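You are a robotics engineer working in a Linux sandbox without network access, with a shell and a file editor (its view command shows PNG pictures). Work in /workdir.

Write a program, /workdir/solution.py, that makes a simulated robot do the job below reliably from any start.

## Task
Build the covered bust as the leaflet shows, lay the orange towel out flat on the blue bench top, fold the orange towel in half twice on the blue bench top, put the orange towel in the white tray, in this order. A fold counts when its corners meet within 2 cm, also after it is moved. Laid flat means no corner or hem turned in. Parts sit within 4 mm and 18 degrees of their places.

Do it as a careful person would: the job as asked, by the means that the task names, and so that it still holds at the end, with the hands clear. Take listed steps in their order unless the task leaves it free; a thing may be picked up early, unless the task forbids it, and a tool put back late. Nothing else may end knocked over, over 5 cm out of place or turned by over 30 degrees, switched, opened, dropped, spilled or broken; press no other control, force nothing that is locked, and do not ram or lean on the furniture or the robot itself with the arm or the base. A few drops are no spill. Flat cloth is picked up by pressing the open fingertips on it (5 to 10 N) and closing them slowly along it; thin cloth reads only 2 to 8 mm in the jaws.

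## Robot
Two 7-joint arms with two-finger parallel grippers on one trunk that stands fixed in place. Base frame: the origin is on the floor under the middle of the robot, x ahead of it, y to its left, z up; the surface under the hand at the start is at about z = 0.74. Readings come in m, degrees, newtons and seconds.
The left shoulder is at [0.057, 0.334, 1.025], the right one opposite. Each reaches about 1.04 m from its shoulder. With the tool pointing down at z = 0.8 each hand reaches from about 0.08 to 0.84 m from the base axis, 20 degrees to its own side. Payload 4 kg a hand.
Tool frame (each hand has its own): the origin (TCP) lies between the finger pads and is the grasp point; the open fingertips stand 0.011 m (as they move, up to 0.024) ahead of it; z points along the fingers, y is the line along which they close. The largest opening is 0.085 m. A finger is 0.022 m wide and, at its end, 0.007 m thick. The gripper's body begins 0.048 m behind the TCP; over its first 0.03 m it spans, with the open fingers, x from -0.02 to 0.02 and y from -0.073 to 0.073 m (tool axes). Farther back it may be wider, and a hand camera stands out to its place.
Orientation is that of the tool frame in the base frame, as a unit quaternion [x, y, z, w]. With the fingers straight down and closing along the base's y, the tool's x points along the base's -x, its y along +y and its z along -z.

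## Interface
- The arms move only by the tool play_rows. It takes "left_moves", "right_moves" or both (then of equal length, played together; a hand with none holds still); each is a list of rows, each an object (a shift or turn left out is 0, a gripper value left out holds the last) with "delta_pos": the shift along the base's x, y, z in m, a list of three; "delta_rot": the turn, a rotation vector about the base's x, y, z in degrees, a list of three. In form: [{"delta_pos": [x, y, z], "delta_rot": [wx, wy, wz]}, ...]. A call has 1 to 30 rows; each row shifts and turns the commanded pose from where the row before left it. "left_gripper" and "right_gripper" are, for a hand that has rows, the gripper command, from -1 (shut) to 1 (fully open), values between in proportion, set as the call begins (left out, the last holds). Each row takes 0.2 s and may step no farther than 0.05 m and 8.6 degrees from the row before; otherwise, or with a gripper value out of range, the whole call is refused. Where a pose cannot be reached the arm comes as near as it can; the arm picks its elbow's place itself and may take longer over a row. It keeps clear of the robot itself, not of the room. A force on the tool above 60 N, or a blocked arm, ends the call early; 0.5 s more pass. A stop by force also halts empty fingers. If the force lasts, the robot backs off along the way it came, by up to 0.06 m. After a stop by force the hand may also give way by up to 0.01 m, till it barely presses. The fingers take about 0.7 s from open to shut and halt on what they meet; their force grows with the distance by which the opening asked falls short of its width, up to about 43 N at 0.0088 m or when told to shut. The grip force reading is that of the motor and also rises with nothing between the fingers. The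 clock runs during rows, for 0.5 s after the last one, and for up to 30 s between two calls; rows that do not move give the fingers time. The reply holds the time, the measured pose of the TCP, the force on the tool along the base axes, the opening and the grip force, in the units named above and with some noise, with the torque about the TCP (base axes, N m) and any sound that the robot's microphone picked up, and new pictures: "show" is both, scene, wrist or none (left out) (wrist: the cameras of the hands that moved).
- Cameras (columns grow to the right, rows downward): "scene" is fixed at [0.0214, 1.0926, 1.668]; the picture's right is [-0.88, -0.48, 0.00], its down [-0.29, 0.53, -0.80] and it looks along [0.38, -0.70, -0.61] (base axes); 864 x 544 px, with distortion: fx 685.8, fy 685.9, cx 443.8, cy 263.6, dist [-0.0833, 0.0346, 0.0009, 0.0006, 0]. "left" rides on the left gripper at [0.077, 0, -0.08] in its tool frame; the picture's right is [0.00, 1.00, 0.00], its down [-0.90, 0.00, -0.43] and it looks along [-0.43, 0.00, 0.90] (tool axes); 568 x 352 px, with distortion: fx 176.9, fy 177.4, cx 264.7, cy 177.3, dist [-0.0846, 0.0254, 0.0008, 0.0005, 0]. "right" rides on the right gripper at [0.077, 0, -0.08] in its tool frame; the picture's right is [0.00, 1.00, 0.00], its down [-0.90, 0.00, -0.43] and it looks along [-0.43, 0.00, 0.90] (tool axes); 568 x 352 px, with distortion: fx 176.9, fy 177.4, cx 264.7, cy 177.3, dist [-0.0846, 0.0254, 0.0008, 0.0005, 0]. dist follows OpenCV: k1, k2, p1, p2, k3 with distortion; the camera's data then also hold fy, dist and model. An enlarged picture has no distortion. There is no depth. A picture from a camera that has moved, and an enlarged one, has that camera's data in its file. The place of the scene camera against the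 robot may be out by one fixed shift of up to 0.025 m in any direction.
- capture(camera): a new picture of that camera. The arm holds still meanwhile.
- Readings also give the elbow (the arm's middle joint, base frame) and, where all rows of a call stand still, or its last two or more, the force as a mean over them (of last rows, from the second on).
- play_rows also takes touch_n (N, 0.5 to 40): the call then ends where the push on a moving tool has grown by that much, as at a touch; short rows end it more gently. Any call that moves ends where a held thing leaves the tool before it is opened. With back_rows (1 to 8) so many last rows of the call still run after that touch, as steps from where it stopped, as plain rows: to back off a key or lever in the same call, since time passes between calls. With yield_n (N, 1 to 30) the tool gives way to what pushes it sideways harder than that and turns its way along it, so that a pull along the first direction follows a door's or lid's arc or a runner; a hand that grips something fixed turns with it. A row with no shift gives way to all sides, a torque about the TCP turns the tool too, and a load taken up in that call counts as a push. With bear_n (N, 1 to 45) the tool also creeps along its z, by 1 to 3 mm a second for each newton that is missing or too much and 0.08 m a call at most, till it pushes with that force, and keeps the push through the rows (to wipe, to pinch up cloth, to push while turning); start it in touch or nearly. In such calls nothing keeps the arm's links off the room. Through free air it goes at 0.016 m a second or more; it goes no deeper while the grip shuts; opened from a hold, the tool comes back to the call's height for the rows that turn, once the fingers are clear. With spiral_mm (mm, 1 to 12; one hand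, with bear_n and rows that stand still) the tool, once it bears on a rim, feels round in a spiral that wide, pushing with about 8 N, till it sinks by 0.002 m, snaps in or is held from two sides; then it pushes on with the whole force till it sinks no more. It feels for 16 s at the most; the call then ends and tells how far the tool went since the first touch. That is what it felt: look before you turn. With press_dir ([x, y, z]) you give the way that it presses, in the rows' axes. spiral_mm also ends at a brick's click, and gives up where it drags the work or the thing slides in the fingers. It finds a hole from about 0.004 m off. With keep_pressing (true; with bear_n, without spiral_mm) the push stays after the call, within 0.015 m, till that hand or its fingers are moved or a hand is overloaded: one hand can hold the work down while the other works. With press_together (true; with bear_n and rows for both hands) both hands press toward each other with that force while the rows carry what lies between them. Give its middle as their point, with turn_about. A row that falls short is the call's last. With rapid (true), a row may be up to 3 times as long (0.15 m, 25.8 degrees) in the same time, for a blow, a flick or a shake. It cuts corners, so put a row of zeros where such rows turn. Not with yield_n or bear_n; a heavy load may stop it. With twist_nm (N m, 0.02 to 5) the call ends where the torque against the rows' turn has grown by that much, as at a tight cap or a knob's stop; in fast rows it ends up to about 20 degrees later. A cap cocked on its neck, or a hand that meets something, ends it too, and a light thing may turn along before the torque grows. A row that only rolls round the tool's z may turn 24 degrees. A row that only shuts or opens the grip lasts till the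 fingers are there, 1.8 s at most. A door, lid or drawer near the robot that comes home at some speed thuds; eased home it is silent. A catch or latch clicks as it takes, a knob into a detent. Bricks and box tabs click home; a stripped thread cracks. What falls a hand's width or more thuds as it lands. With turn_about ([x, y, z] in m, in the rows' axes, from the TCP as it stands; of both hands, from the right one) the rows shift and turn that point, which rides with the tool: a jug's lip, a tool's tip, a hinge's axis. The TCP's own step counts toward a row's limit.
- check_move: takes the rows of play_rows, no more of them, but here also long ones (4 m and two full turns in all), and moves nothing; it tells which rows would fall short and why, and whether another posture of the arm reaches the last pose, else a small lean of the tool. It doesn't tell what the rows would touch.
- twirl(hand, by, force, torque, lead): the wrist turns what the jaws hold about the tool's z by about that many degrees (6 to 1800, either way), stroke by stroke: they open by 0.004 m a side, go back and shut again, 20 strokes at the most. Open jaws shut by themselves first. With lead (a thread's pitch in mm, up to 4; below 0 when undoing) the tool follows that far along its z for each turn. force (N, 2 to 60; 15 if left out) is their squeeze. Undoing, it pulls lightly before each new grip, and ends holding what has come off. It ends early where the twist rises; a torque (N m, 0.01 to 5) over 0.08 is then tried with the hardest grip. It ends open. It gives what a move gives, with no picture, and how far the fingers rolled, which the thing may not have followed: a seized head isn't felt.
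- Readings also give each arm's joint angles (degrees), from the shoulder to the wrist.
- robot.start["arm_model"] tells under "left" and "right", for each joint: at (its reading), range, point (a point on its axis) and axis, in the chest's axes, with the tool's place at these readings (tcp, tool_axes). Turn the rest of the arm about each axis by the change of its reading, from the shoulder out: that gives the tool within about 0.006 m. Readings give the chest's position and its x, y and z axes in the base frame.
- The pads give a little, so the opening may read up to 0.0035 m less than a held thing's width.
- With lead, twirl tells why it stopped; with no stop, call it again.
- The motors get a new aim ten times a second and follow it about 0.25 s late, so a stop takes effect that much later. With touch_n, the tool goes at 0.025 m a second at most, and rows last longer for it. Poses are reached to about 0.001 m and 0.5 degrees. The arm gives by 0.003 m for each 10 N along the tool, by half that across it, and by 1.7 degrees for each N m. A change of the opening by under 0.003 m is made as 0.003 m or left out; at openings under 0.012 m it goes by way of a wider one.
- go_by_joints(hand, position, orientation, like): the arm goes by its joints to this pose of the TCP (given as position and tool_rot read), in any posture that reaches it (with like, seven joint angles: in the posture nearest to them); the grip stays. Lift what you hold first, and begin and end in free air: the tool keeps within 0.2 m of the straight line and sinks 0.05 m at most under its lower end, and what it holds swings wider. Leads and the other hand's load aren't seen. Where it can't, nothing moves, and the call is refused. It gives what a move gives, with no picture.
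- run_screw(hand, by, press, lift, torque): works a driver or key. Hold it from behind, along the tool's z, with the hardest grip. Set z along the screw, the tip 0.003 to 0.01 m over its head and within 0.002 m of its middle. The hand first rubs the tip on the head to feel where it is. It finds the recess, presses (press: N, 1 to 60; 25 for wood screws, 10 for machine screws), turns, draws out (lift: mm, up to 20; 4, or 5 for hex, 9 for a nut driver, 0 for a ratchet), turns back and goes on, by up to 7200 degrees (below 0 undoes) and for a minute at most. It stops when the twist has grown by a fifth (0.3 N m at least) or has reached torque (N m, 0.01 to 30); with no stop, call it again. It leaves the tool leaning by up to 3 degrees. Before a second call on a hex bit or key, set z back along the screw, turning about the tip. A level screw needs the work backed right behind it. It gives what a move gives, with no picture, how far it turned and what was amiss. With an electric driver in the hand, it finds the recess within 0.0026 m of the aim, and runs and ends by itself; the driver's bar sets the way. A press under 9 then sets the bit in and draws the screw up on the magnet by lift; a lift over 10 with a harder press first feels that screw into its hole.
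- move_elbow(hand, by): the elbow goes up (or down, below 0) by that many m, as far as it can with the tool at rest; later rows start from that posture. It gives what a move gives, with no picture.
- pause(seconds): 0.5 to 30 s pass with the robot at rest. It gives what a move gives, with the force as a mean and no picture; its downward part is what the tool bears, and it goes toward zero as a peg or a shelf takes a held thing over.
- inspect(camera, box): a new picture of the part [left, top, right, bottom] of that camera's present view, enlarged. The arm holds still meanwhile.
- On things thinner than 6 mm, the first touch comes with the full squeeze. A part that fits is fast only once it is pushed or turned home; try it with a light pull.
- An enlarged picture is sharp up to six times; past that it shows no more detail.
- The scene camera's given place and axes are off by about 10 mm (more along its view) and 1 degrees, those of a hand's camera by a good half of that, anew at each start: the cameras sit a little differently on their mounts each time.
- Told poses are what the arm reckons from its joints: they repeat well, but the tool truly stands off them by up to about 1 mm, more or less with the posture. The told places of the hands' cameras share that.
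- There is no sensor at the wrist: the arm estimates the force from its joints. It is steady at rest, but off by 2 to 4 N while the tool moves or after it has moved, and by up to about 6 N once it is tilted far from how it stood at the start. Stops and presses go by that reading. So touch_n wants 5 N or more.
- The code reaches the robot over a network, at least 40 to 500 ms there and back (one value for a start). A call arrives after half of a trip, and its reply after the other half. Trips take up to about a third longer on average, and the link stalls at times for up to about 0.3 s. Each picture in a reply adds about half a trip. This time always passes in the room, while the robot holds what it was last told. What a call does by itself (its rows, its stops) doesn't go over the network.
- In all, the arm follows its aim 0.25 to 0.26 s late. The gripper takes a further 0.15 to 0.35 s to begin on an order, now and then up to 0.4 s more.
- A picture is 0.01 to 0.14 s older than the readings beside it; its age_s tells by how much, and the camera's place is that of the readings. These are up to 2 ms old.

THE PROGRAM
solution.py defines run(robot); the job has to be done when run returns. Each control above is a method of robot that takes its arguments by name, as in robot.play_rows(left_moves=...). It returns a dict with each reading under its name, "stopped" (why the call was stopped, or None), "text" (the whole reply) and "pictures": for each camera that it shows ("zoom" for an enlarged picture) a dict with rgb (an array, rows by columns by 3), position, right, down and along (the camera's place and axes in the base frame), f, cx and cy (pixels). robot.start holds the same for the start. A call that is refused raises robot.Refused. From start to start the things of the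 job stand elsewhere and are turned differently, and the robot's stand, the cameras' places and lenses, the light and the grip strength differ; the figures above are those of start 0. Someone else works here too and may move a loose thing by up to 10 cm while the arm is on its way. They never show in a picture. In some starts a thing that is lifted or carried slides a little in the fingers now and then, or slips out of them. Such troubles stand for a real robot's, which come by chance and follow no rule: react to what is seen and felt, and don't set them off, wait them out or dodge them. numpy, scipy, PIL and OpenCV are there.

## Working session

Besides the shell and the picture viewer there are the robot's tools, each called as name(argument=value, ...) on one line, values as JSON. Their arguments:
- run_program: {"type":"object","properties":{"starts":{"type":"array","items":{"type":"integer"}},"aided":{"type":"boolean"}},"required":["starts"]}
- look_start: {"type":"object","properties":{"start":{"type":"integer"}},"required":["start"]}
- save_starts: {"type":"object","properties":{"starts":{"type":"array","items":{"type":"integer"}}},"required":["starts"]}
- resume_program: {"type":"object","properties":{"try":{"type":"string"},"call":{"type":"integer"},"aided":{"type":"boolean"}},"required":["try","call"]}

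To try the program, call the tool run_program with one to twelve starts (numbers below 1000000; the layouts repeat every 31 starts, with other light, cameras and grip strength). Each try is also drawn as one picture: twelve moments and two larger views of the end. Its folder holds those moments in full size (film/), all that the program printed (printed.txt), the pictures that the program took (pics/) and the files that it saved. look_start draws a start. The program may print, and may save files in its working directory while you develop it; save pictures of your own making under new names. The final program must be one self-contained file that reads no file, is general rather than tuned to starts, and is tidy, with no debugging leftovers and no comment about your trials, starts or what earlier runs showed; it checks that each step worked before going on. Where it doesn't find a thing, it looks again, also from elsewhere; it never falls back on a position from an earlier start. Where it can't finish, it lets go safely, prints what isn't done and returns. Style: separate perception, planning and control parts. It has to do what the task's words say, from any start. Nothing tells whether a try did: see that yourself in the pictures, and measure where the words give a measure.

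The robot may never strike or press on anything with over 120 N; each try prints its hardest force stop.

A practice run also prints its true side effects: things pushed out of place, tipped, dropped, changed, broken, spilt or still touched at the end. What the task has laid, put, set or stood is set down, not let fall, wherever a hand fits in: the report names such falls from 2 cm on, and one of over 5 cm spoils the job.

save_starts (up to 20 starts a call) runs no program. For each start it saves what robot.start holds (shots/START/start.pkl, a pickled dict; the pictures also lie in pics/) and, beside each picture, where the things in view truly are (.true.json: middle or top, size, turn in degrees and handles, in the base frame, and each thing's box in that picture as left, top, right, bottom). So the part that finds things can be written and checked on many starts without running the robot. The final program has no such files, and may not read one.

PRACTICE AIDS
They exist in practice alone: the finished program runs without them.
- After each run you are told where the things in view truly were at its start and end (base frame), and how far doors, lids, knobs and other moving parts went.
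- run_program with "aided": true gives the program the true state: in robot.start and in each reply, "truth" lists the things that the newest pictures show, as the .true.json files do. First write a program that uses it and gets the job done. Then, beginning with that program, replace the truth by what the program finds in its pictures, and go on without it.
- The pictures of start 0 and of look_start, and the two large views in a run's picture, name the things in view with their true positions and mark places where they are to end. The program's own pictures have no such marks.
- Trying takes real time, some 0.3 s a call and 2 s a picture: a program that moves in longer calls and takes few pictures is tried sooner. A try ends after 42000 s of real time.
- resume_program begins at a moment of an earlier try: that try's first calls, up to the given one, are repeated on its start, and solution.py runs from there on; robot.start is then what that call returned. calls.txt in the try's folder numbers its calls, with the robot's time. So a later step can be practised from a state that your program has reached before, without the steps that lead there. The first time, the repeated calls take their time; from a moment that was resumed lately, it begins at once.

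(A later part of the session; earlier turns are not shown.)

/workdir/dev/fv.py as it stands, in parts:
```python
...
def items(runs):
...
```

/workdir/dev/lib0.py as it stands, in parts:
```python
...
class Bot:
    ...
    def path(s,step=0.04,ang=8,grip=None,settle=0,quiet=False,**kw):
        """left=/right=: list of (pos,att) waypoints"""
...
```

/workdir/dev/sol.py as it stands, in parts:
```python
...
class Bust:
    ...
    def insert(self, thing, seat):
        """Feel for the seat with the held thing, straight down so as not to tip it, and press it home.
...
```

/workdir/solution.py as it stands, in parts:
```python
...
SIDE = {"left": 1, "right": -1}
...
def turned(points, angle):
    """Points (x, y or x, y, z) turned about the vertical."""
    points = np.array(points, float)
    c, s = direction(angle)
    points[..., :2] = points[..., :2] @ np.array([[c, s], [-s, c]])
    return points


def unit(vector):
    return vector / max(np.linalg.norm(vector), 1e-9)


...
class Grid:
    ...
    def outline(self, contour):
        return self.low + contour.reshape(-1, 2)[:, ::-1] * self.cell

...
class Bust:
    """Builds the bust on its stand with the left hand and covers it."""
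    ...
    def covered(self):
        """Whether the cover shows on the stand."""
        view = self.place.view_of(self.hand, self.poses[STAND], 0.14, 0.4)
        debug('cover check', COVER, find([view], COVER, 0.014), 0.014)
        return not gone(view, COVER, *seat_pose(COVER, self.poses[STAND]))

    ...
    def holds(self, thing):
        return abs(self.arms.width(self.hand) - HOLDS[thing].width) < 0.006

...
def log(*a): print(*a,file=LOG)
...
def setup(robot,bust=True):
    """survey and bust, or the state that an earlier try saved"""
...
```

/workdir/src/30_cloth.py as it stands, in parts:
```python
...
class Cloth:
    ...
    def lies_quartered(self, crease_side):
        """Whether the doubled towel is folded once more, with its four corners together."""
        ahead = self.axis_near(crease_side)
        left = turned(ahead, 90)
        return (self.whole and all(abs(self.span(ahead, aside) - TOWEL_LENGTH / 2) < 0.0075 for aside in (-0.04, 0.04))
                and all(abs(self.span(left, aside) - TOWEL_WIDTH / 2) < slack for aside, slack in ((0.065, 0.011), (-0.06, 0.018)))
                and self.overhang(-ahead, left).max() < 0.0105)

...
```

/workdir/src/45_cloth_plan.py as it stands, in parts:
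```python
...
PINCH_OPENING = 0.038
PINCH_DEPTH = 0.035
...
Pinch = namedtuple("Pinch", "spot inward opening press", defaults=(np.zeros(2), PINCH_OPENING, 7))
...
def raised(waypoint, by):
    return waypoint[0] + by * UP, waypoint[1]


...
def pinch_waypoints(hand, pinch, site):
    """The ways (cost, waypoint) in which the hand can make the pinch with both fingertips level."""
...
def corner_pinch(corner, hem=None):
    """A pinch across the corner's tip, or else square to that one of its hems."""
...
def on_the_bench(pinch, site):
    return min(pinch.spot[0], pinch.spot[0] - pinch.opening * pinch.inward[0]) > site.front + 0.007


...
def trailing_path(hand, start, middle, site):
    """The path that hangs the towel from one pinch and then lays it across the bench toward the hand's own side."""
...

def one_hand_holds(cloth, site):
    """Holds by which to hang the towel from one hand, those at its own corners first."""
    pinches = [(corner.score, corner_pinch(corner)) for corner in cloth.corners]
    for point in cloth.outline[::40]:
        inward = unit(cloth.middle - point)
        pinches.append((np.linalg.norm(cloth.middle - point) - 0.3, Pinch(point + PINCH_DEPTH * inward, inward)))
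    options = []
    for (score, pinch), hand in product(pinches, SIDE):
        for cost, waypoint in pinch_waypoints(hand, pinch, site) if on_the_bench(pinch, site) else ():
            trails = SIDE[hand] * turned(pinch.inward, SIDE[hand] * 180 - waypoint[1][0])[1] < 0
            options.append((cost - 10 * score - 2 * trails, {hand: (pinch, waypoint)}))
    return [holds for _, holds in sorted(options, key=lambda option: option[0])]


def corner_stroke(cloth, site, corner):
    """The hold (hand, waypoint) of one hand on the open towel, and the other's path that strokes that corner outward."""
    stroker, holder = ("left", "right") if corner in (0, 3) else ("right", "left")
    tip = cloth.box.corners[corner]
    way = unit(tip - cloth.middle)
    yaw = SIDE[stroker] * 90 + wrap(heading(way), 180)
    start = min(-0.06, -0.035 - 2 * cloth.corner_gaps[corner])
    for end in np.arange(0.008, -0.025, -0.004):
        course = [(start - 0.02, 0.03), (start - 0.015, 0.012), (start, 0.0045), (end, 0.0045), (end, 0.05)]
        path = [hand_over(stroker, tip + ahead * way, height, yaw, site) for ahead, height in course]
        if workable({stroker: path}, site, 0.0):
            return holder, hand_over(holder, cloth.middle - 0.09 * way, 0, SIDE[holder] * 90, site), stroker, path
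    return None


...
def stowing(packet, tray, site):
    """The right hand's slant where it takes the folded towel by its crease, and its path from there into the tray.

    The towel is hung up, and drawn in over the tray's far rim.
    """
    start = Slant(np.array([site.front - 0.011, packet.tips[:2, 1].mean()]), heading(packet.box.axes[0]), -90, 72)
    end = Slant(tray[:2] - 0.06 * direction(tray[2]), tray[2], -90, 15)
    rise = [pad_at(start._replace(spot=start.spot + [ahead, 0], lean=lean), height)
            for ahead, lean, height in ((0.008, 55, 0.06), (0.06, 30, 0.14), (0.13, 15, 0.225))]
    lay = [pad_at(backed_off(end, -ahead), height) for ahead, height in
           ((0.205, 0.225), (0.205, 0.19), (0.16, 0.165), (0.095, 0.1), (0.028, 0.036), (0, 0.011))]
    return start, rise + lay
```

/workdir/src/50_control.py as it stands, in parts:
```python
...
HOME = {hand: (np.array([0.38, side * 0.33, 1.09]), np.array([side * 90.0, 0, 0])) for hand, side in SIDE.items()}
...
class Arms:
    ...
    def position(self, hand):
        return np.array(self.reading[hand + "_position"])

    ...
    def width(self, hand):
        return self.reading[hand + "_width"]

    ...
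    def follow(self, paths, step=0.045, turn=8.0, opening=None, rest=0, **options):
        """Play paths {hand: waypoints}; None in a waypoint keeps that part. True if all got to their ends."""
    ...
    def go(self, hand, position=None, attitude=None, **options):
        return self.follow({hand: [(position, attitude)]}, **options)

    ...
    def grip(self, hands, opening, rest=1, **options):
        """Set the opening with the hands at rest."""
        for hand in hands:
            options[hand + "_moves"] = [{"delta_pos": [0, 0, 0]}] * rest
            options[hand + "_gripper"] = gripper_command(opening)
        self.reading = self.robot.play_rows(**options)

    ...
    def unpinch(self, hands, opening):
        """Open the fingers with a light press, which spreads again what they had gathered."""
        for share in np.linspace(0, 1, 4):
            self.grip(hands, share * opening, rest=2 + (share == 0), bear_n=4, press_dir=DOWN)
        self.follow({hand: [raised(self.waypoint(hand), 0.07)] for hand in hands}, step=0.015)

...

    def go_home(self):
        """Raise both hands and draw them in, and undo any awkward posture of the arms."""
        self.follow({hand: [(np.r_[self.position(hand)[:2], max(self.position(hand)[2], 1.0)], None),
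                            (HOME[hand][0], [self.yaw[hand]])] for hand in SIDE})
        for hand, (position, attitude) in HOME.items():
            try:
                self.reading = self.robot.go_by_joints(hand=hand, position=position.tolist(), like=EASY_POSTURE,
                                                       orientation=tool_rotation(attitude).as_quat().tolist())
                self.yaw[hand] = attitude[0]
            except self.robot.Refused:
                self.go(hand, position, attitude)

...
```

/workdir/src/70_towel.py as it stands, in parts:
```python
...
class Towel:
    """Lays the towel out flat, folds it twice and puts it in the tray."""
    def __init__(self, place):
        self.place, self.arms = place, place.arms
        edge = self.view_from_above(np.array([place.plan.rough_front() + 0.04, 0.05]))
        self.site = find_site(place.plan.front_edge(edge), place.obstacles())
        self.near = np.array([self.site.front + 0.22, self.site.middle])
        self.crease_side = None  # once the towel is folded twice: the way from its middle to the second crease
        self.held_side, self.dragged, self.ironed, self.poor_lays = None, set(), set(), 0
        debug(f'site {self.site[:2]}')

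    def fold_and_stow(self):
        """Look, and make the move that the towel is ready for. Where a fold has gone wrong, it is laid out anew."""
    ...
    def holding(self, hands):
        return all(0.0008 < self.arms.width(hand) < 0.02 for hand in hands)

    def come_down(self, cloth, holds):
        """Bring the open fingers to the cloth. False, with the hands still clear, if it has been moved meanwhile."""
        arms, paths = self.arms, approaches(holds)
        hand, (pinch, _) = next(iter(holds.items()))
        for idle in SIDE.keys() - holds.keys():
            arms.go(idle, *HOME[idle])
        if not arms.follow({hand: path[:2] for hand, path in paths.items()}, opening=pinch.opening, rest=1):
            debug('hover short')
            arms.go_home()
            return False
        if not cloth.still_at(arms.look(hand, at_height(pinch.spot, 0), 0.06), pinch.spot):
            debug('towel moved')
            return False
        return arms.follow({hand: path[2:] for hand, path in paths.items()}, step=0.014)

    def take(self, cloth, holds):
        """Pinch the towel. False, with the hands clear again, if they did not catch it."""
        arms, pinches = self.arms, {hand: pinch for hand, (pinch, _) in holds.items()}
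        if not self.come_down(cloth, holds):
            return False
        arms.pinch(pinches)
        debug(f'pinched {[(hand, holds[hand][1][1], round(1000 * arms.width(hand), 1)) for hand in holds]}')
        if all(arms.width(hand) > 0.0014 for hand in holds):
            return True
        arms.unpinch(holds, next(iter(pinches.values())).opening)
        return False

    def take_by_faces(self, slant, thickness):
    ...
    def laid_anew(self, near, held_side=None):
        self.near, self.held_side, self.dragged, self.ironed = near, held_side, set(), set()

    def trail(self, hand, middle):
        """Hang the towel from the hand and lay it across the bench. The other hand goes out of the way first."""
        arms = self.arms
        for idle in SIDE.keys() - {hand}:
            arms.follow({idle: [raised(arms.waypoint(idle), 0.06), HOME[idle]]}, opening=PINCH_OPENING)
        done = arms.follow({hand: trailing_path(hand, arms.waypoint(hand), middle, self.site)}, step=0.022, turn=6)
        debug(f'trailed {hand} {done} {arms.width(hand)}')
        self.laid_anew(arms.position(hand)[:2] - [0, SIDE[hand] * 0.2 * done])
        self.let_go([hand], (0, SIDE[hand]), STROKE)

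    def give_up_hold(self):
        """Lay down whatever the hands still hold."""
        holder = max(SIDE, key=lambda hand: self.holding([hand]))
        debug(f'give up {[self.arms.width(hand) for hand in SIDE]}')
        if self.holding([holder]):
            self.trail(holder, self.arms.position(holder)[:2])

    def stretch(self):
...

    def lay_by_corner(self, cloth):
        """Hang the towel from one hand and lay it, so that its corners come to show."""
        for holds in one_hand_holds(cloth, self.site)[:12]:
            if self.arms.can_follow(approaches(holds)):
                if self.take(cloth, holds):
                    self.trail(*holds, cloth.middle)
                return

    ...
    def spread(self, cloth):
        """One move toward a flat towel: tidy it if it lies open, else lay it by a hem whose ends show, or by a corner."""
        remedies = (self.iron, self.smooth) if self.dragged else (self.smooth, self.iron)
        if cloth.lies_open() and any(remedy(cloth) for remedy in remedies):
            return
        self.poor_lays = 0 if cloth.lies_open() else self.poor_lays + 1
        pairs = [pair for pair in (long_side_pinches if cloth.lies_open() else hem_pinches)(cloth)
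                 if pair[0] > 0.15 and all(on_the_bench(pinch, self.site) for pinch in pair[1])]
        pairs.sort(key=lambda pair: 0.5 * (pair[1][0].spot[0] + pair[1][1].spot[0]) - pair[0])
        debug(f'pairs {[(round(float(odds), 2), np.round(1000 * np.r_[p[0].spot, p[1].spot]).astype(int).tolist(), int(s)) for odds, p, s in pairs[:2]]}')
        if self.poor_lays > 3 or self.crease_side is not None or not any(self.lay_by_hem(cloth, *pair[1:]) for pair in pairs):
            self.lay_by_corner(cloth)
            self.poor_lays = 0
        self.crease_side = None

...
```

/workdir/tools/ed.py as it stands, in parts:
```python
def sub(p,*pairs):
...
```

View /workdir/view/a.png

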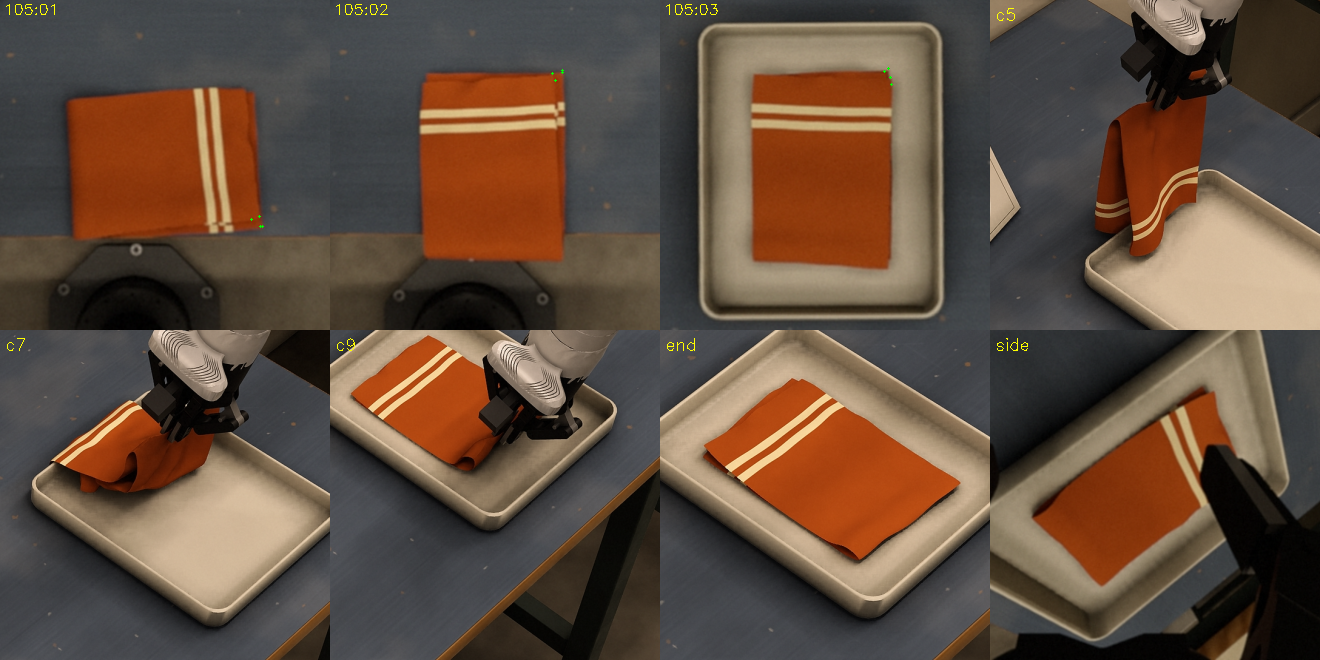

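```bash
cd /workdir && python3 - <<'E'
import sys;sys.path.insert(0,'tools')
from ed import sub
sub('src/45_cloth_plan.py',
 ("((0.205, 0.225), (0.205, 0.19), (0.16, 0.165), (0.095, 0.1), (0.028, 0.036), (0, 0.011))","((0.24, 0.225), (0.24, 0.182), (0.16, 0.165), (0.095, 0.1), (0.028, 0.036), (0, 0.011))"))
sub('src/30_cloth.py',("TOWEL_LENGTH / 2) < 0.0075","TOWEL_LENGTH / 2) < 0.009"))
E
for s in 1 2 3 4 5 6 9 10 12 13; do f=runs/087_start$s/log.txt; [ -f $f ] && grep -B3 -A2 "STOP.*other arm" $f | sed 's/| w .*//; s/array//g; s/  */ /g' | cut -c1-210 | sed "s/^/s$s /"; done | head -70
```

```text
s1 #299 t533 pinched [('left', ([93.6, -0. , 0. ]), 2.4), ('right', ([-87.5, 0. , -0. ]), 2.0)] 
s1 #307 t545 stretched 0.391 
s1 #307 t545 give up [0.0024, 0.002] 
s1  STOP 555.9 stopped in row 10 (right hand): the force on the tool passed its limit at 83 N (the readings are from after the stop) (hand on the other arm)
s1 #310 t556 trailed left False 0.0024 
s1 #314 t564 VIEW10 [[409, -189, 1], [463, -247, 1], [559, -328, 1], [526, -293, 1]] open 0.21 top 66 area 0.21 whole True misfit 24 sides [149.3 247. 112.1 157.1]
s1 --
s1 #323 t578 pinched [('left', ([106.5, -0. , 0. ]), 6.8), ('right', ([-212.8, -0. , 0. ]), 7.5)] 
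s1 #349 t612 stretched 0.394 
s1 #349 t612 give up [0.0031, 0.0075] 
s1  STOP 627.0 stopped in row 8 (left hand): the force on the tool passed its limit at 75 N (the readings are from after the stop) (hand on the other arm)
s1 #353 t627 trailed left False 0.0031 
s1 #357 t635 VIEW11 [[391, -324, 1], [485, -308, 8], [500, -363, 11], [494, -251, 1]] open 0.22 top 84 area 0.21 whole True misfit 25 sides [156.6 150.7 166.4 123.9]
s1 --
s1 #512 t965 pinched [('left', ([131.4, -0. , 0. ]), 3.1), ('right', ([-213.7, -0. , 0. ]), 10.9)] 
s1 #530 t990 stretched 0.398 
s1 #530 t990 give up [0.0031, 0.0027] 
s1  STOP 1004.8 stopped in row 10 (right hand): the force on the tool passed its limit at 88 N (the readings are from after the stop) (hand on the other arm)
s1 #534 t1005 trailed left False 0.0031 
s1 #538 t1013 VIEW22 [[520, -308, 1], [471, -343, 1], [320, -342, -4], [447, -289, 18]] open 0.19 top 63 area 0.18 whole True misfit 29 sides [179.3 79.5 235.4 122.4]
s1 --
s1 #664 t1275 VIEW30 [[562, -372, 3], [529, -352, 9], [530, 20, 1], [549, 0, 13]] open 0.54 top 16 PAIRS 39 area 0.54 whole True misfit 26 sides [143.1 391.7 154. 369.7]
s1 #664 t1275 pairs [(0.75, [635, -349, 629, -8], 0), (0.55, [563, 0, 592, -356], 0)] 
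s1 #674 t1292 pinched [('left', ([217.6, -0. , -0. ]), 2.0)] 
s1  STOP 1302.1 stopped in row 7 (right hand): the force on the tool passed its limit at 82 N (the readings are from after the stop) (hand on the other arm)
s1 #677 t1302 trailed left False 0.002 
s1 #681 t1310 VIEW31 [[466, -283, 1], [520, -326, 1], [572, -238, 1], [461, -197, 1]] open 0.2 top 61 area 0.18 whole True misfit 35 sides [ 90.4 163.6 145.4 204.4]
s1 --
s1 #783 t1520 pinched [('left', ([88.2, 0. , 0. ]), 2.7), ('right', ([-247.7, -0. , 0. ]), 2.4)] 
s1 #789 t1530 stretched 0.391 
s1 #789 t1530 give up [0.0027, 0.0024] 
s1  STOP 1545.0 stopped in row 10 (right hand): the force on the tool passed its limit at 72 N (the readings are from after the stop) (hand on the other arm)
s1 #793 t1545 trailed left False 0.0024 
s1 #797 t1554 VIEW38 [[490, -400, 1], [579, -217, 1], [453, -118, 7], [454, -306, 12]] open 0.29 top 71 area 0.29 whole True misfit 38 sides [223.9 335. 151.7 95.5]
s1 #797 t1554 pairs [] 
s1 #807 t1570 pinched [('left', ([208.6, -0. , -0. ]), 1.7)] 
s1  STOP 1579.2 stopped in row 3 (left hand): the force on the tool passed its limit at 75 N (the readings are from after the stop) (hand on the other arm)
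s1 #810 t1579 trailed left False 0.0014 
s1 #814 t1587 VIEW39 [[456, -271, 1], [537, -289, 1], [607, -203, 5], [521, -269, 1]] open 0.21 top 75 area 0.20 whole True misfit 24 sides [248.8 95.7 161.6 136. ]
s1 --
s1 #1102 t2187 pinched [('left', ([91.5, -0. , 0. ]), 2.7), ('right', ([-278.6, 0. , 0. ]), 2.4)] 
s1 #1117 t2208 stretched 0.397 
s1 #1117 t2208 give up [0.0027, 0.0024] 
s1  STOP 2223.7 stopped in row 10 (right hand): the force on the tool passed its limit at 82 N (the readings are from after the stop) (hand on the other arm)
s1 #1121 t2224 trailed left False 0.0027 
s1 #1125 t2232 VIEW60 [[513, -343, 1], [491, -282, 4], [370, -309, 8], [490, -201, 6]] open 0.21 top 66 area 0.20 whole True misfit 16 sides [188.5 190.8 56. 163.3]
s1 --
s1 #1367 t2741 pinched [('left', ([94.1, -0. , 0. ]), 2.0), ('right', ([-306.1, 0. , 0. ]), 2.7)] 
s1 #1385 t2765 stretched 0.396 
s1 #1385 t2765 give up [0.002, 0.0027] 
s1  STOP 2780.6 stopped in row 9 (left hand): the force on the tool passed its limit at 81 N (the readings are from after the stop) (hand on the other arm)
s1 #1389 t2781 trailed left False 0.002 
s1 #1393 t2791 VIEW81 [[349, -365, -1], [484, -217, 16], [525, -267, 1], [533, -307, 32]] open 0.23 top 68 area 0.22 whole True misfit 27 sides [138.4 267.1 114.6 171.5]
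s1 --
s1 #1411 t2828 VIEW82 [[492, -404, 1], [466, -148, 1], [476, -39, 12], [493, -97, 16]] open 0.4 top 34 area 0.40 whole True misfit 45 sides [118.2 180.4 287.2 352.4]
s1 #1411 t2828 pairs [] 
s1 #1421 t2846 pinched [('left', ([108.6, -0. , 0. ]), 2.4)] 
s1  STOP 2854.9 stopped in row 4 (right hand): the force on the tool passed its limit at 91 N (the readings are from after the stop) (hand on the other arm)
s1 #1424 t2855 trailed left False 0.0017 
s1 #1428 t2863 VIEW83 [[530, -383, 1], [482, -251, 7], [494, -244, 8], [524, -249, 18]] open 0.21 top 69 area 0.21 whole True misfit 62 sides [140.8 169.9 132.8 163.1]
s1 --
s1 #1653 t3322 VIEW97 [[420, 14, 1], [421, -4, 5], [441, -378, 6], [426, -362, 1]] open 0.52 top 27 PAIRS 22 area 0.50 whole True misfit 20 sides [132.7 387. 135.7 377.6]
s1 #1653 t3322 pairs [(0.77, [514, -7, 518, -358], 0), (0.35, [454, -2, 449, -235], 0)] 
s1 #1663 t3340 pinched [('left', ([220.5, -0. , -0. ]), 2.4)] 
s1  STOP 3348.9 stopped in row 5 (right hand): the force on the tool passed its limit at 85 N (the readings are from after the stop) (hand on the other arm)
s1 #1666 t3349 trailed left False 0.0024 
s1 #1670 t3358 VIEW98 [[525, -396, 1], [432, -321, 48], [433, -286, 1], [468, -279, 1]] open 0.22 top 61 area 0.22 whole True misfit 34 sides [160.2 124.5 216.5 162.2]
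```

```bash
cd /workdir && python3 tools/brief.py 087 $(ls -d runs/087_* | sed 's/.*start//') | cut -c1-900
```

```text
s1: 1:30 T 2:67 Lf 3:58 S 4:100/3 F1 5:51/4P5 F2 (3.7) (4.4) 6:29/34S54 T 7:27 miss 8:27 T 9:34 giveup STOP T! 10:21 giveup STOP T! 11:22 T 12:50 Sf 13:86 d0 14:91/10 i1 15:91/10 d3 16:97/6 d1 17:98/6 F1 18:53/6P9 F2 (3.7) (8.8) 19:28/41S56 T 20:26/9S47 SLIP T! 21:27 giveup STOP T! 22:19 T 23:40 T 24:62 Lf 25:54 Lf 26:99/10 d2 27:99/8 i2 28:99/6 F1 29:50/19P29 L 30:54/26P39 STOP T! 31:20 T 32:59 L 33:96/11 d2 34:98/10 i2 35:98/8 F1 36:51/14P22 L 37:52/22P43 giveup STOP T! 38:29 STOP T! 39:21 T 40:36 L 41:82 42:82 Lf 43:87 d2 44:88 d0 45:88cut 46:88 Lf 47:100/9 d2 48:100/8 i2 49:100/5 F1 SLIP giveup T 50:33/69P37 S 51:79 Lf 52:98/8 d2 53:99/8 i3 54:99/8 d3 55:98/7 F1 56:48/19P25 L 57:53/21P47 T 58:41 L 59:46 giveup STOP T! 60:21 T 61:48 Lf 62:87 d2 63:88 i1 64:88 d0 65:86cut 66:86 d1 67:87 Lf 68:100/9 d2 69:100/10 i2 70:94/10cut 71:94/9 i0 72:94/11 d1 73:96/10 Lf 74:99/12 d2 75:97/11 i3 7
s10: 1:33 Lf 2:46 Sf 3:84 d3 4:87 i0 5:87 i2 6:87 d2 7:96/9 d0 8:99/4 Lf 9:100/5 F1 10:53/6P11 F2 (3.3) 11:49/18P12 SLIP T! 12:42cut 13:42 Lf 14:56 S 15:92/23 d3 16:97/16 i1 17:98/15 i0 18:99/13 d0 19:99/12 d1 20:99/12 Lf 21:97/8 d2 22:97/9 i2 23:97/4 F1 24:51/8P18 F2 (3.3) 25:48/23P19 T 26:46 L 27:51/20P33 SLIP giveup T 28:41/68P26 Lf 29:70 T 30:50 miss 31:47 L 32:85 d2 33:87 i2 34:87 d3 35:86 i1 36:86 d1 37:88 i3 38:88 L 39:90/15 d2 40:92/20 i2 41:92/18 i3 42:91/18 i1 43:91/18 d3 44:90/24 d1 45:91/18 L 46:86 d2 47:92/41 i3 48:96/58 i1 49:96/57 d3 50:94/58 d1 51:96/56 L 52:88 d2 53:95/54 i3 54:98/11 i1 55:98/11 d0 56:99/8cut 57:99/5 F1 miss 58:97/3 d3 59:98/5 F2 60:50/11P12 F2 (4.3) (3.6) 61:28/16S36 SLIP T! 62:27/16S34 T 63:21/16P37 T 64:43 L 65:43 L 66:44/21P44 miss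 67:45 T 68:49 L 69:70 Lf 70:97/8 d2 71:99/5 F1 72:50/13P18 L 73:51/10P39 T 74:43 Lf 75:79 Lf 76:98/6 F1 77:50/11P8 F2 (3
s12: 1:32 Sf 2:59 Lf 3:56 Lf 4:100/13 d0 5:100/13 i1 6:100/8 F1 7:52/7P20 F2 (6.8) (4.4) 8:28/8S37 SLIP T! 9:19 T 10:40 T 11:48 T 12:54 Lf 13:91/6 d3 14:91/6 d1 15:91/7 i2 16:91/7 i0 17:91/6 d2 18:93/6 L 19:92/8 d1 20:92/6 i2 21:92/6 d3 22:91/5 d0 23:93/3 Lf 24:91/19 d3 25:92/16 i3 26:81cut 27:81 S 28:88 d3 29:89/17 i1 30:70 S 31:87 d1 32:93/13 i2 33:93/13 d3 34:92/17 i1 35:84 i3 36:85 d0 37:88cut 38:88 L 39:90/14 d1 40:97/7 i0 41:97/10 i1 42:43 T 43:49 Lf 44:76 Lf 45:99/6 F1 46:51/7P5 F2 (4.0) (4.0) 47:27/11S19 Q stow 48:23/25S20 miss 49:24/18S25 T 50:41 Lf 51:47cut 52:47 S 53:98/12 d3 54:99/8 i1 55:99/7 F1 56:51/7P7 F2 (8.0) (4.0) 57:28/13S26 T 58:40 Lf 59:57 S 60:94/6 d3 61:97/5 F1 62:52/8P13 F2 (7.2) (3.6) 63:28/9S43 T 64:41 Lf 65:89/42 d2 66:89/38 i0 67:89/39 i1 68:89/39 d3 69:86 d0 70:91/43cut 71:91/42 i3 72:91/42 SLIP giveup SLIP T! 73:43cut 74:43 T 75:44 Lf 76:53 Lf 77:98/5 F1 78
s18: 1:31 T 2:80 S 3:73 L 4:86 d3 5:95/48 i3 6:95/50 i0 7:95/50 d2 8:96/49 d0 9:96/51 Lf 10:98/5 F1 11:51/7P9 F2 (2.3) 12:48/19P9 SLIP T! 13:40cut 14:40 T 15:32 T 16:38 L 17:65 Lf 18:94/12 d2 19:99/11 i3 20:99/6 F1 21:52/14P46 L 22:55 miss 23:53 L 24:59 miss 25:59 giveup T 26:38 T 27:37 S 28:36 T 29:46 S 30:70 S 31:69 T 32:58 S 33:90/32 d3 34:95/32 i1 35:96/34 i3 36:78 S 37:90/31 d3 38:95/30 i1 39:72 L 40:88 d1 41:97/9 i1 42:89/27 i3 43:89/27 d2 44:87 L 45:93/12 d2 46:99/12 i1 47:90/16 i2 48:91/10 i3 49:93/8 d0 50:98/4 d3 51:98/5 F1 52:50/8P9 F2 (3.2) 53:47/16P9 T 54:41 Lf 55:67 56:67 Lf 57:100/8 F1 58:51/8P15 F2 (3.2) 59:47/25P16 SLIP T! 60:28 T 61:44 T 62:42 Lf 63:68 Lf 64:96/16 d2 65:98/19 i1 66:75 S 67:90/13 d3 68:95/19 i1 69:86 i3 70:87 i0 71:87 d1 72:91/9 d0 73:97/12cut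 74:97/13 Lf 75:97/10 d2 76:99/8 F1 77:52/10P4 F2 (2.3) 78:47/20P5 SLIP T! 79:29cut 80:29 Lf 81:64 S 82:94/16 d3 8
s2: 1:32 T 2:54 L 3:51 S 4:96/10 d3 5:99/6 F1 6:50/6P7 F2 hover! 7:50/7P7 F3 hover! 8:50/5P7 F3 hover! 9:50/5P7 F3 hover! 10:50/7P7 F3 hover! 11:50/5P7 F3 hover! 12:50/6P7 F3 hover! 13:50/6P7 F3 hover! 14:50/6P7 F3 hover! 15:50/6P7 F3 hover! 16:50/6P7 F3 hover! 17:50/6P7 F3 hover! 18:50/5P7 F3 hover! 19:50/5P7 F3 hover! 20:50/6P7 F3 hover! 21:50/6P7 F3 hover! 22:50/7P7 F3 hover! 23:50/6P7 F3 hover! 24:50/6P7 F3 hover! 25:50/7P7 F3 hover! 26:50/5P7 F3 hover! 27:50/6P7 F3 hover! 28:50/6P7 F3 hover! 29:50/6P7 F3 hover! 30:50/5P7 F3 hover! 31:50/5P7 F3 hover! 32:50/5P7 F3 (4.3) (4.3) 33:27/14S22 Q stow 34:22/15S31 T 35:48/20P31 L 36:56/10P36 giveup T 37:60 S 38:95/16 d2 39:95/17 i3 40:24 T 41:50 SLIP T! 42:31 T 43:34 Lf 44:39 miss 45:38 S 46:69 miss 47:68 L 48:71 Lf 49:87 d2 50:88 i0 51:88 d0 52:88 Lf 53:99/5 F1 54:53/7P10 F2 (7.6) (11.2) 55:27/16S44 T 56:48 L 57:56/6P34 giveup T 58:36 L 59:
s3: 1:34 T 2:41 giveup T 3:39 miss 4:37 SLIP T! 5:28 T 6:38 T 7:40 L 8:90/53 d1 9:92/57 i2 10:93/53 i3 11:93/52 i0 12:90/59 d2 13:83 S 14:73 L 15:99/10 d2 16:100/10 i2 17:100/8 d1 18:99/8 F1 19:53/6P6 F2 (3.6) (4.4) 20:27/27S39 T 21:39 Lf 22:83 miss 23:79 miss 24:76 T 25:46 L 26:77 Lf 27:97/18 d2 28:99/13 i0 29:99/10 i2 30:93/9 d3 31:96/7 d1 32:97/7 Lf 33:98/11 d2 34:99/11 i3 35:99/5 F1 36:51/7P19 F2 (2.7) 37:48/15P19 T 38:43 Lf 39:100/10 d2 40:100/9 i2 41:100/4 F1 42:52/6P10 F2 (3.6) (9.5) 43:30/30P36 T 44:28 miss 45:28 miss 46:28 miss 47:29 miss 48:29 miss 49:29 miss 50:29 miss 51:29 SLIP T! 52:22 miss 53:22 miss 54:22 T 55:41 L 56:81 Lf 57:95/14 d2 58:98/12 i1 59:98/7 F1 60:50/22P25 L 61:53/35P47 T 62:32 Lf 63:65 Lf 64:96/9 d1 65:96/10 i3 66:93/12 i1 67:93/12 d2 68:94/27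 d0 69:97/7 F1 70:51/11P11 F2 (3.2) 71:47/23P12 SLIP T! 72:23 T 73:35 L 74:52 Lf 75:85 d3 76:93/41 i3 77:88 i1 78:88
s4: 1:31 miss 2:32 Lf 3:43 miss 4:42 SLIP T! 5:39cut 6:39 L 7:43 S 8:74 L 9:76 T 10:42 T 11:47 Lf 12:50 S 13:66 L 14:87 d2 15:93/29 i0 16:93/27 i3 17:92/31 d3 18:94/44 miss 19:92/46 i2 20:92/47 d1 21:94/50 L 22:85 d2 23:95/47 i3 24:91/50 i1 25:91/51 d3 26:92/50 d0 27:94/49 Lf 28:99/4 F1 29:54 L 30:60 Lf 31:99/5 F1 32:53/7P13 F2 (3.5) (10.1) 33:29/45S61 T 34:26 miss 35:26 miss 36:26 SLIP T! 37:21 SLIP T! 38:23 T 39:51 S 40:92/11 d3 41:97/17 i1 42:97/12 d2 43:99/13 i2 44:88 d1 45:97/5 F1 46:53/4P7 F2 (2.8) 47:48/25P6 T 48:49 Lf 49:57 Lf 50:72 Lf 51:98/7 d2 52:99/5 F1 53:51/14P26 T 54:42 Lf 55:98/6 F1 miss 56:95/7 d2 57:98/7 F2 58:51/6P9 F2 (3.2) 59:49/18P10 SLIP T! 60:34 L 61:45/62P9 L 62:51/9P23 giveup T 63:58 T 64:69 Lf 65:80 Lf 66:98/12 d2 67:99/13 i3 68:93/13cut 69:93/13 d3 70:97/11 i1 71:97/10 d1 72:97/11 Lf 73:99/5 F1 74:53 Lf 75:99/11 d2 76:100/12 i3 77:94/13 i1 78:94/12 d3 79:96/11
s5: 1:32 T 2:50 T 3:51 T 4:55 T 5:37 T 6:76 S 7:99/16 d1 8:98/16 i0 9:98/7 d2 10:100/4 F1 11:51/6P5 F2 (3.7) (4.0) 12:27/10S16 Q stow 13:27/30S61 T 14:45 SLIP Lf 15:82 Lf 16:88 d2 17:89/7 d0 18:89/5 d3 19:89/4 Lf 20:88 d2 21:89/6 d0 22:89/3 miss 23:87 i0 24:87 d3 25:88 miss 26:85 Lf 27:99/9 d1 28:98/7 F1 miss 29:95/8 i1 30:95/5 d2 31:100/3 F2 32:51/5P8 F2 (5.9) (4.0) 33:27/5S16 Q stow 34:27/33S56 T 35:27 SLIP T! 36:23 T 37:46 Lf 38:43 SLIP giveup T 39:40 T 40:41 miss 41:38 T 42:51 T 43:37 T 44:46 T 45:58 L 46:85 d3 47:94/36 d2 48:97/16 i0 49:98/14 d0 50:100/7 F1 miss 51:95/6 Lf 52:97/10 d2 53:99/11 d3 54:99/11 i3 55:99/6 F1 56:51/8P13 F2 (5.9) (4.0) 57:26/4S21 Q stow 58:21/10S29 59:23/10S27 60:23/14S28 T 61:31/39P49 Lf 62:34 T 63:55 L 64:99/10 d2 65:100/10 i1 66:100/6 F1 67:51/7P14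 F2 (3.1) 68:48/18P13 SLIP T! 69:37cut 70:37 L 71:51 giveup T 72:41 S 73:51cut 74:51 T 75:53 T 76:49 T 77:47
s6: 1:30cut 2:30 T 3:37 T 4:50 L 5:66 S 6:82 S 7:92/3 d3 8:94/29 i2 9:95/18 i1 10:96/4 d1 11:95/5 d2 12:96/7 L 13:95/8 d3 14:95/5 d1 15:96/4 Lf 16:94/4 d1 17:95/3 d3 18:95/4 Lf 19:95/5 d2 20:95/5 d3 21:95/5 d1 22:95/5 Lf 23:96/13 d2 24:95/14 i2 25:87 d1 26:94/10 d3 27:94/13 28:94/10 Lf 29:94/11 d2 30:94/7 d1 31:94/9 d3 32:94/7 miss 33:92/19 i1 34:94/6 Lf 35:92/12 d2 36:95/12 i2 37:95/10 d1 38:96/9 d3 39:97/8 miss 40:95/11 i0 41:95/10 i1 42:96/6 SLIP giveup T 43:32 S 44:61 T 45:64 Sf 46:56 L 47:55 Lf 48:100/11 d2 49:99/11 i3 50:99/11 d3 51:98/10 i1 52:98/10 i2 53:98/9 d0 54:100/12 miss 55:98/17 i0 56:99/12 Lf 57:100/8 d2 58:100/8 i2 59:80cut 60:80 Lf 61:99/14 d2 62:99/15 i3 63:99/11 i1 64:99/11 d3 65:99/12 d1 66:99/12 Lf 67:97/8 F1 68:50/20P22 L 69:55 miss 70:53 L 71:57 T 72:38/40P26 Lf 73:40 Sf 74:50 Lf 75:63 SLIP T! 76:29 T 77:36 T 78:43 Lf 79:64 Lf 80:66 T 81:45 Lf 82:57 Sf 83:54 Lf 84
s9: 1:33 T 2:62 S 3:71 L 4:98/7 d2 5:100/4 F1 6:52/4P9 F2 (4.1) (9.6) 7:28/31S60 T 8:28/32S70 T 9:50 L 10:57 Lf 11:97/7 F1 12:51/7P12 F2 (6.7) (4.4) 13:28/11S28 SLIP T! 14:33 L 15:45 Lf 16:50 giveup T 17:43 T 18:35 T 19:42 S 20:51 L 21:94/18 d3 22:96/20 i0 23:76 S 24:75 SLIP T! 25:22 T 26:41 S 27:83 d3 28:88 i0 29:89/10 i3 30:88 d2 31:92/17 i2 32:91/19 d0 33:91/11 Lf 34:96/14 d2 35:98/7 F1 36:50/6P10 F2 (3.7) (3.0) (4.8) 37:26/21S71 miss 38:27/24S69 Lf 39:27 T 40:39 L 41:48 L 42:97/9 d2 43:99/6 F1 SLIP giveup T 44:47 Lf 45:45 T 46:37 giveup T 47:42 T 48:47 Lf 49:83 Lf 50:96/17 d2 51:98/17 d3 52:97/18 i3 53:98/7 d1 54:98/6 L 55:97/11 d2 56:97/8 F1 57:51/11P5 F2 (5.2) (3.3) (4.1) 58:28/21S38 T 59:36 giveup T 60:38 SLIP giveup T 61:39 Lf 62:68 T 63:33 T 64:44 T 65:42 T 66:38 T 67:46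 giveup T 68:36 T 69:46 L 70:57 S 71:56 Lf 72:88 d3 73:87 i3 74:83 i1 75:83 i0 76:96/10 d2 77:97/7 d1 78:97/7 
```

```bash
cd /workdir && python3 - <<'E'
import sys;sys.path.insert(0,'tools')
from ed import sub
sub('src/50_control.py',
 ('''    def go_home(self):''','''    def make_way(self, paths):
        """Take the hand that has no path up and aside, well away from the other one's."""
        for hand in SIDE.keys() - paths.keys():
            side, (home, attitude) = SIDE[hand], HOME[hand]
            beyond = max(0, *(side * (position - home)[1] + 0.22 for path in paths.values() for position, _ in path))
            self.follow({hand: [raised(self.waypoint(hand), 0.06 * (self.position(hand)[2] < home[2] - 0.05)),
                                (home + min(beyond, 0.22) * np.array([-0.5, side, 0]), attitude)]})

    def go_home(self):'''))
sub('src/70_towel.py',
 ('''        for idle in SIDE.keys() - holds.keys():
            arms.go(idle, *HOME[idle])
''','''        arms.make_way(paths)
'''),
 ('''        arms = self.arms
        for idle in SIDE.keys() - {hand}:
            arms.follow({idle: [raised(arms.waypoint(idle), 0.06), HOME[idle]]}, opening=PINCH_OPENING)
        done = arms.follow({hand: trailing_path(hand, arms.waypoint(hand), middle, self.site)}, step=0.022, turn=6)
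''','''        arms = self.arms
        paths = {hand: trailing_path(hand, arms.waypoint(hand), middle, self.site)}
        arms.make_way(paths)
        done = arms.follow(paths, step=0.022, turn=6)
'''),
 ('''        if self.holding([holder]):
            self.trail(''','''        if self.holding([holder]):
            self.arms.grip(SIDE.keys() - {holder}, PINCH_OPENING, rest=3)
            self.trail('''),
 ("self.held_side, self.dragged, self.ironed, self.poor_lays = None, set(), set(), 0","self.held_side, self.dragged, self.ironed, self.missed, self.poor_lays = None, set(), set(), [], 0"),
 ("self.near, self.held_side, self.dragged, self.ironed = near, held_side, set(), set()","self.near, self.held_side, self.dragged, self.ironed, self.missed = near, held_side, set(), set(), []"),
 ('''        if all(arms.width(hand) > 0.0014 for hand in holds):
            return True
        arms.unpinch(holds, next(iter(pinches.values())).opening)
        return False
''','''        empty = [pinch.spot for hand, pinch in pinches.items() if arms.width(hand) <= 0.0014]
        if empty:
            self.missed += empty
            arms.unpinch(holds, next(iter(pinches.values())).opening)
        return not empty

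    def worth_trying(self, pinch):
        return on_the_bench(pinch, self.site) and all(np.linalg.norm(pinch.spot - spot) > 0.012 for spot in self.missed)
'''),
 ("all(on_the_bench(pinch, self.site) for pinch in pair[1])]","all(map(self.worth_trying, pair[1]))]"),
 ("one_hand_holds(cloth, self.site)[:12]","one_hand_holds(filter(lambda option: self.worth_trying(option[1]), lone_pinches(cloth)), self.site)[:12]"),
 ("lay_by_corner(self, cloth):\n        \"\"\"Hang the towel from one hand and lay it, so that its corners come to show.\"\"\"\n        for holds in one_hand_holds(filter(lambda option: self.worth_trying(option[1]), lone_pinches(cloth)), self.site)[:12]:",
  "lay_by_corner(self, cloth):\n        \"\"\"Hang the towel from one hand and lay it, so that its corners come to show.\"\"\"\n        pinches = [(worth, pinch) for worth, pinch in lone_pinches(cloth) if self.worth_trying(pinch)]\n        for holds in one_hand_holds(pinches, self.site)[:12]:"))
sub('src/45_cloth_plan.py',
 (('def one_hand_holds','def corner_stroke'),'''def lone_pinches(cloth):
    """Pinches (worth, pinch) by which to hang the towel from one hand; those at its own corners are worth most."""
    for corner in cloth.corners:
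        yield corner.score, corner_pinch(corner)
    for point in cloth.outline[::40]:
        inward = unit(cloth.middle - point)
        yield np.linalg.norm(cloth.middle - point) - 0.3, Pinch(point + PINCH_DEPTH * inward, inward)


def one_hand_holds(pinches, site):
    """Holds of one hand for those pinches, the best first."""
    options = []
    for (worth, pinch), hand in product(pinches, SIDE):
        for cost, waypoint in pinch_waypoints(hand, pinch, site):
            trails = SIDE[hand] * turned(pinch.inward, SIDE[hand] * 180 - waypoint[1][0])[1] < 0
            options.append((cost - 10 * worth - 2 * trails, {hand: (pinch, waypoint)}))
    return [holds for _, holds in sorted(options, key=lambda option: option[0])]


'''))
E
cat > dev/d1.py <<'E'

STEPS=22
def run(robot):
    S,A,P=setup(robot);A.go_home();T=Towel(P)
    try: T.fold_and_stow();log('DONE')
    except Trouble as e: log(e)
    A.go_home();log('covered',Bust(P).covered());A.go_home()
E
./mk.sh d1; python3 -m pyflakes solution.py 2>/dev/null | head
```

```text
(no output)
```

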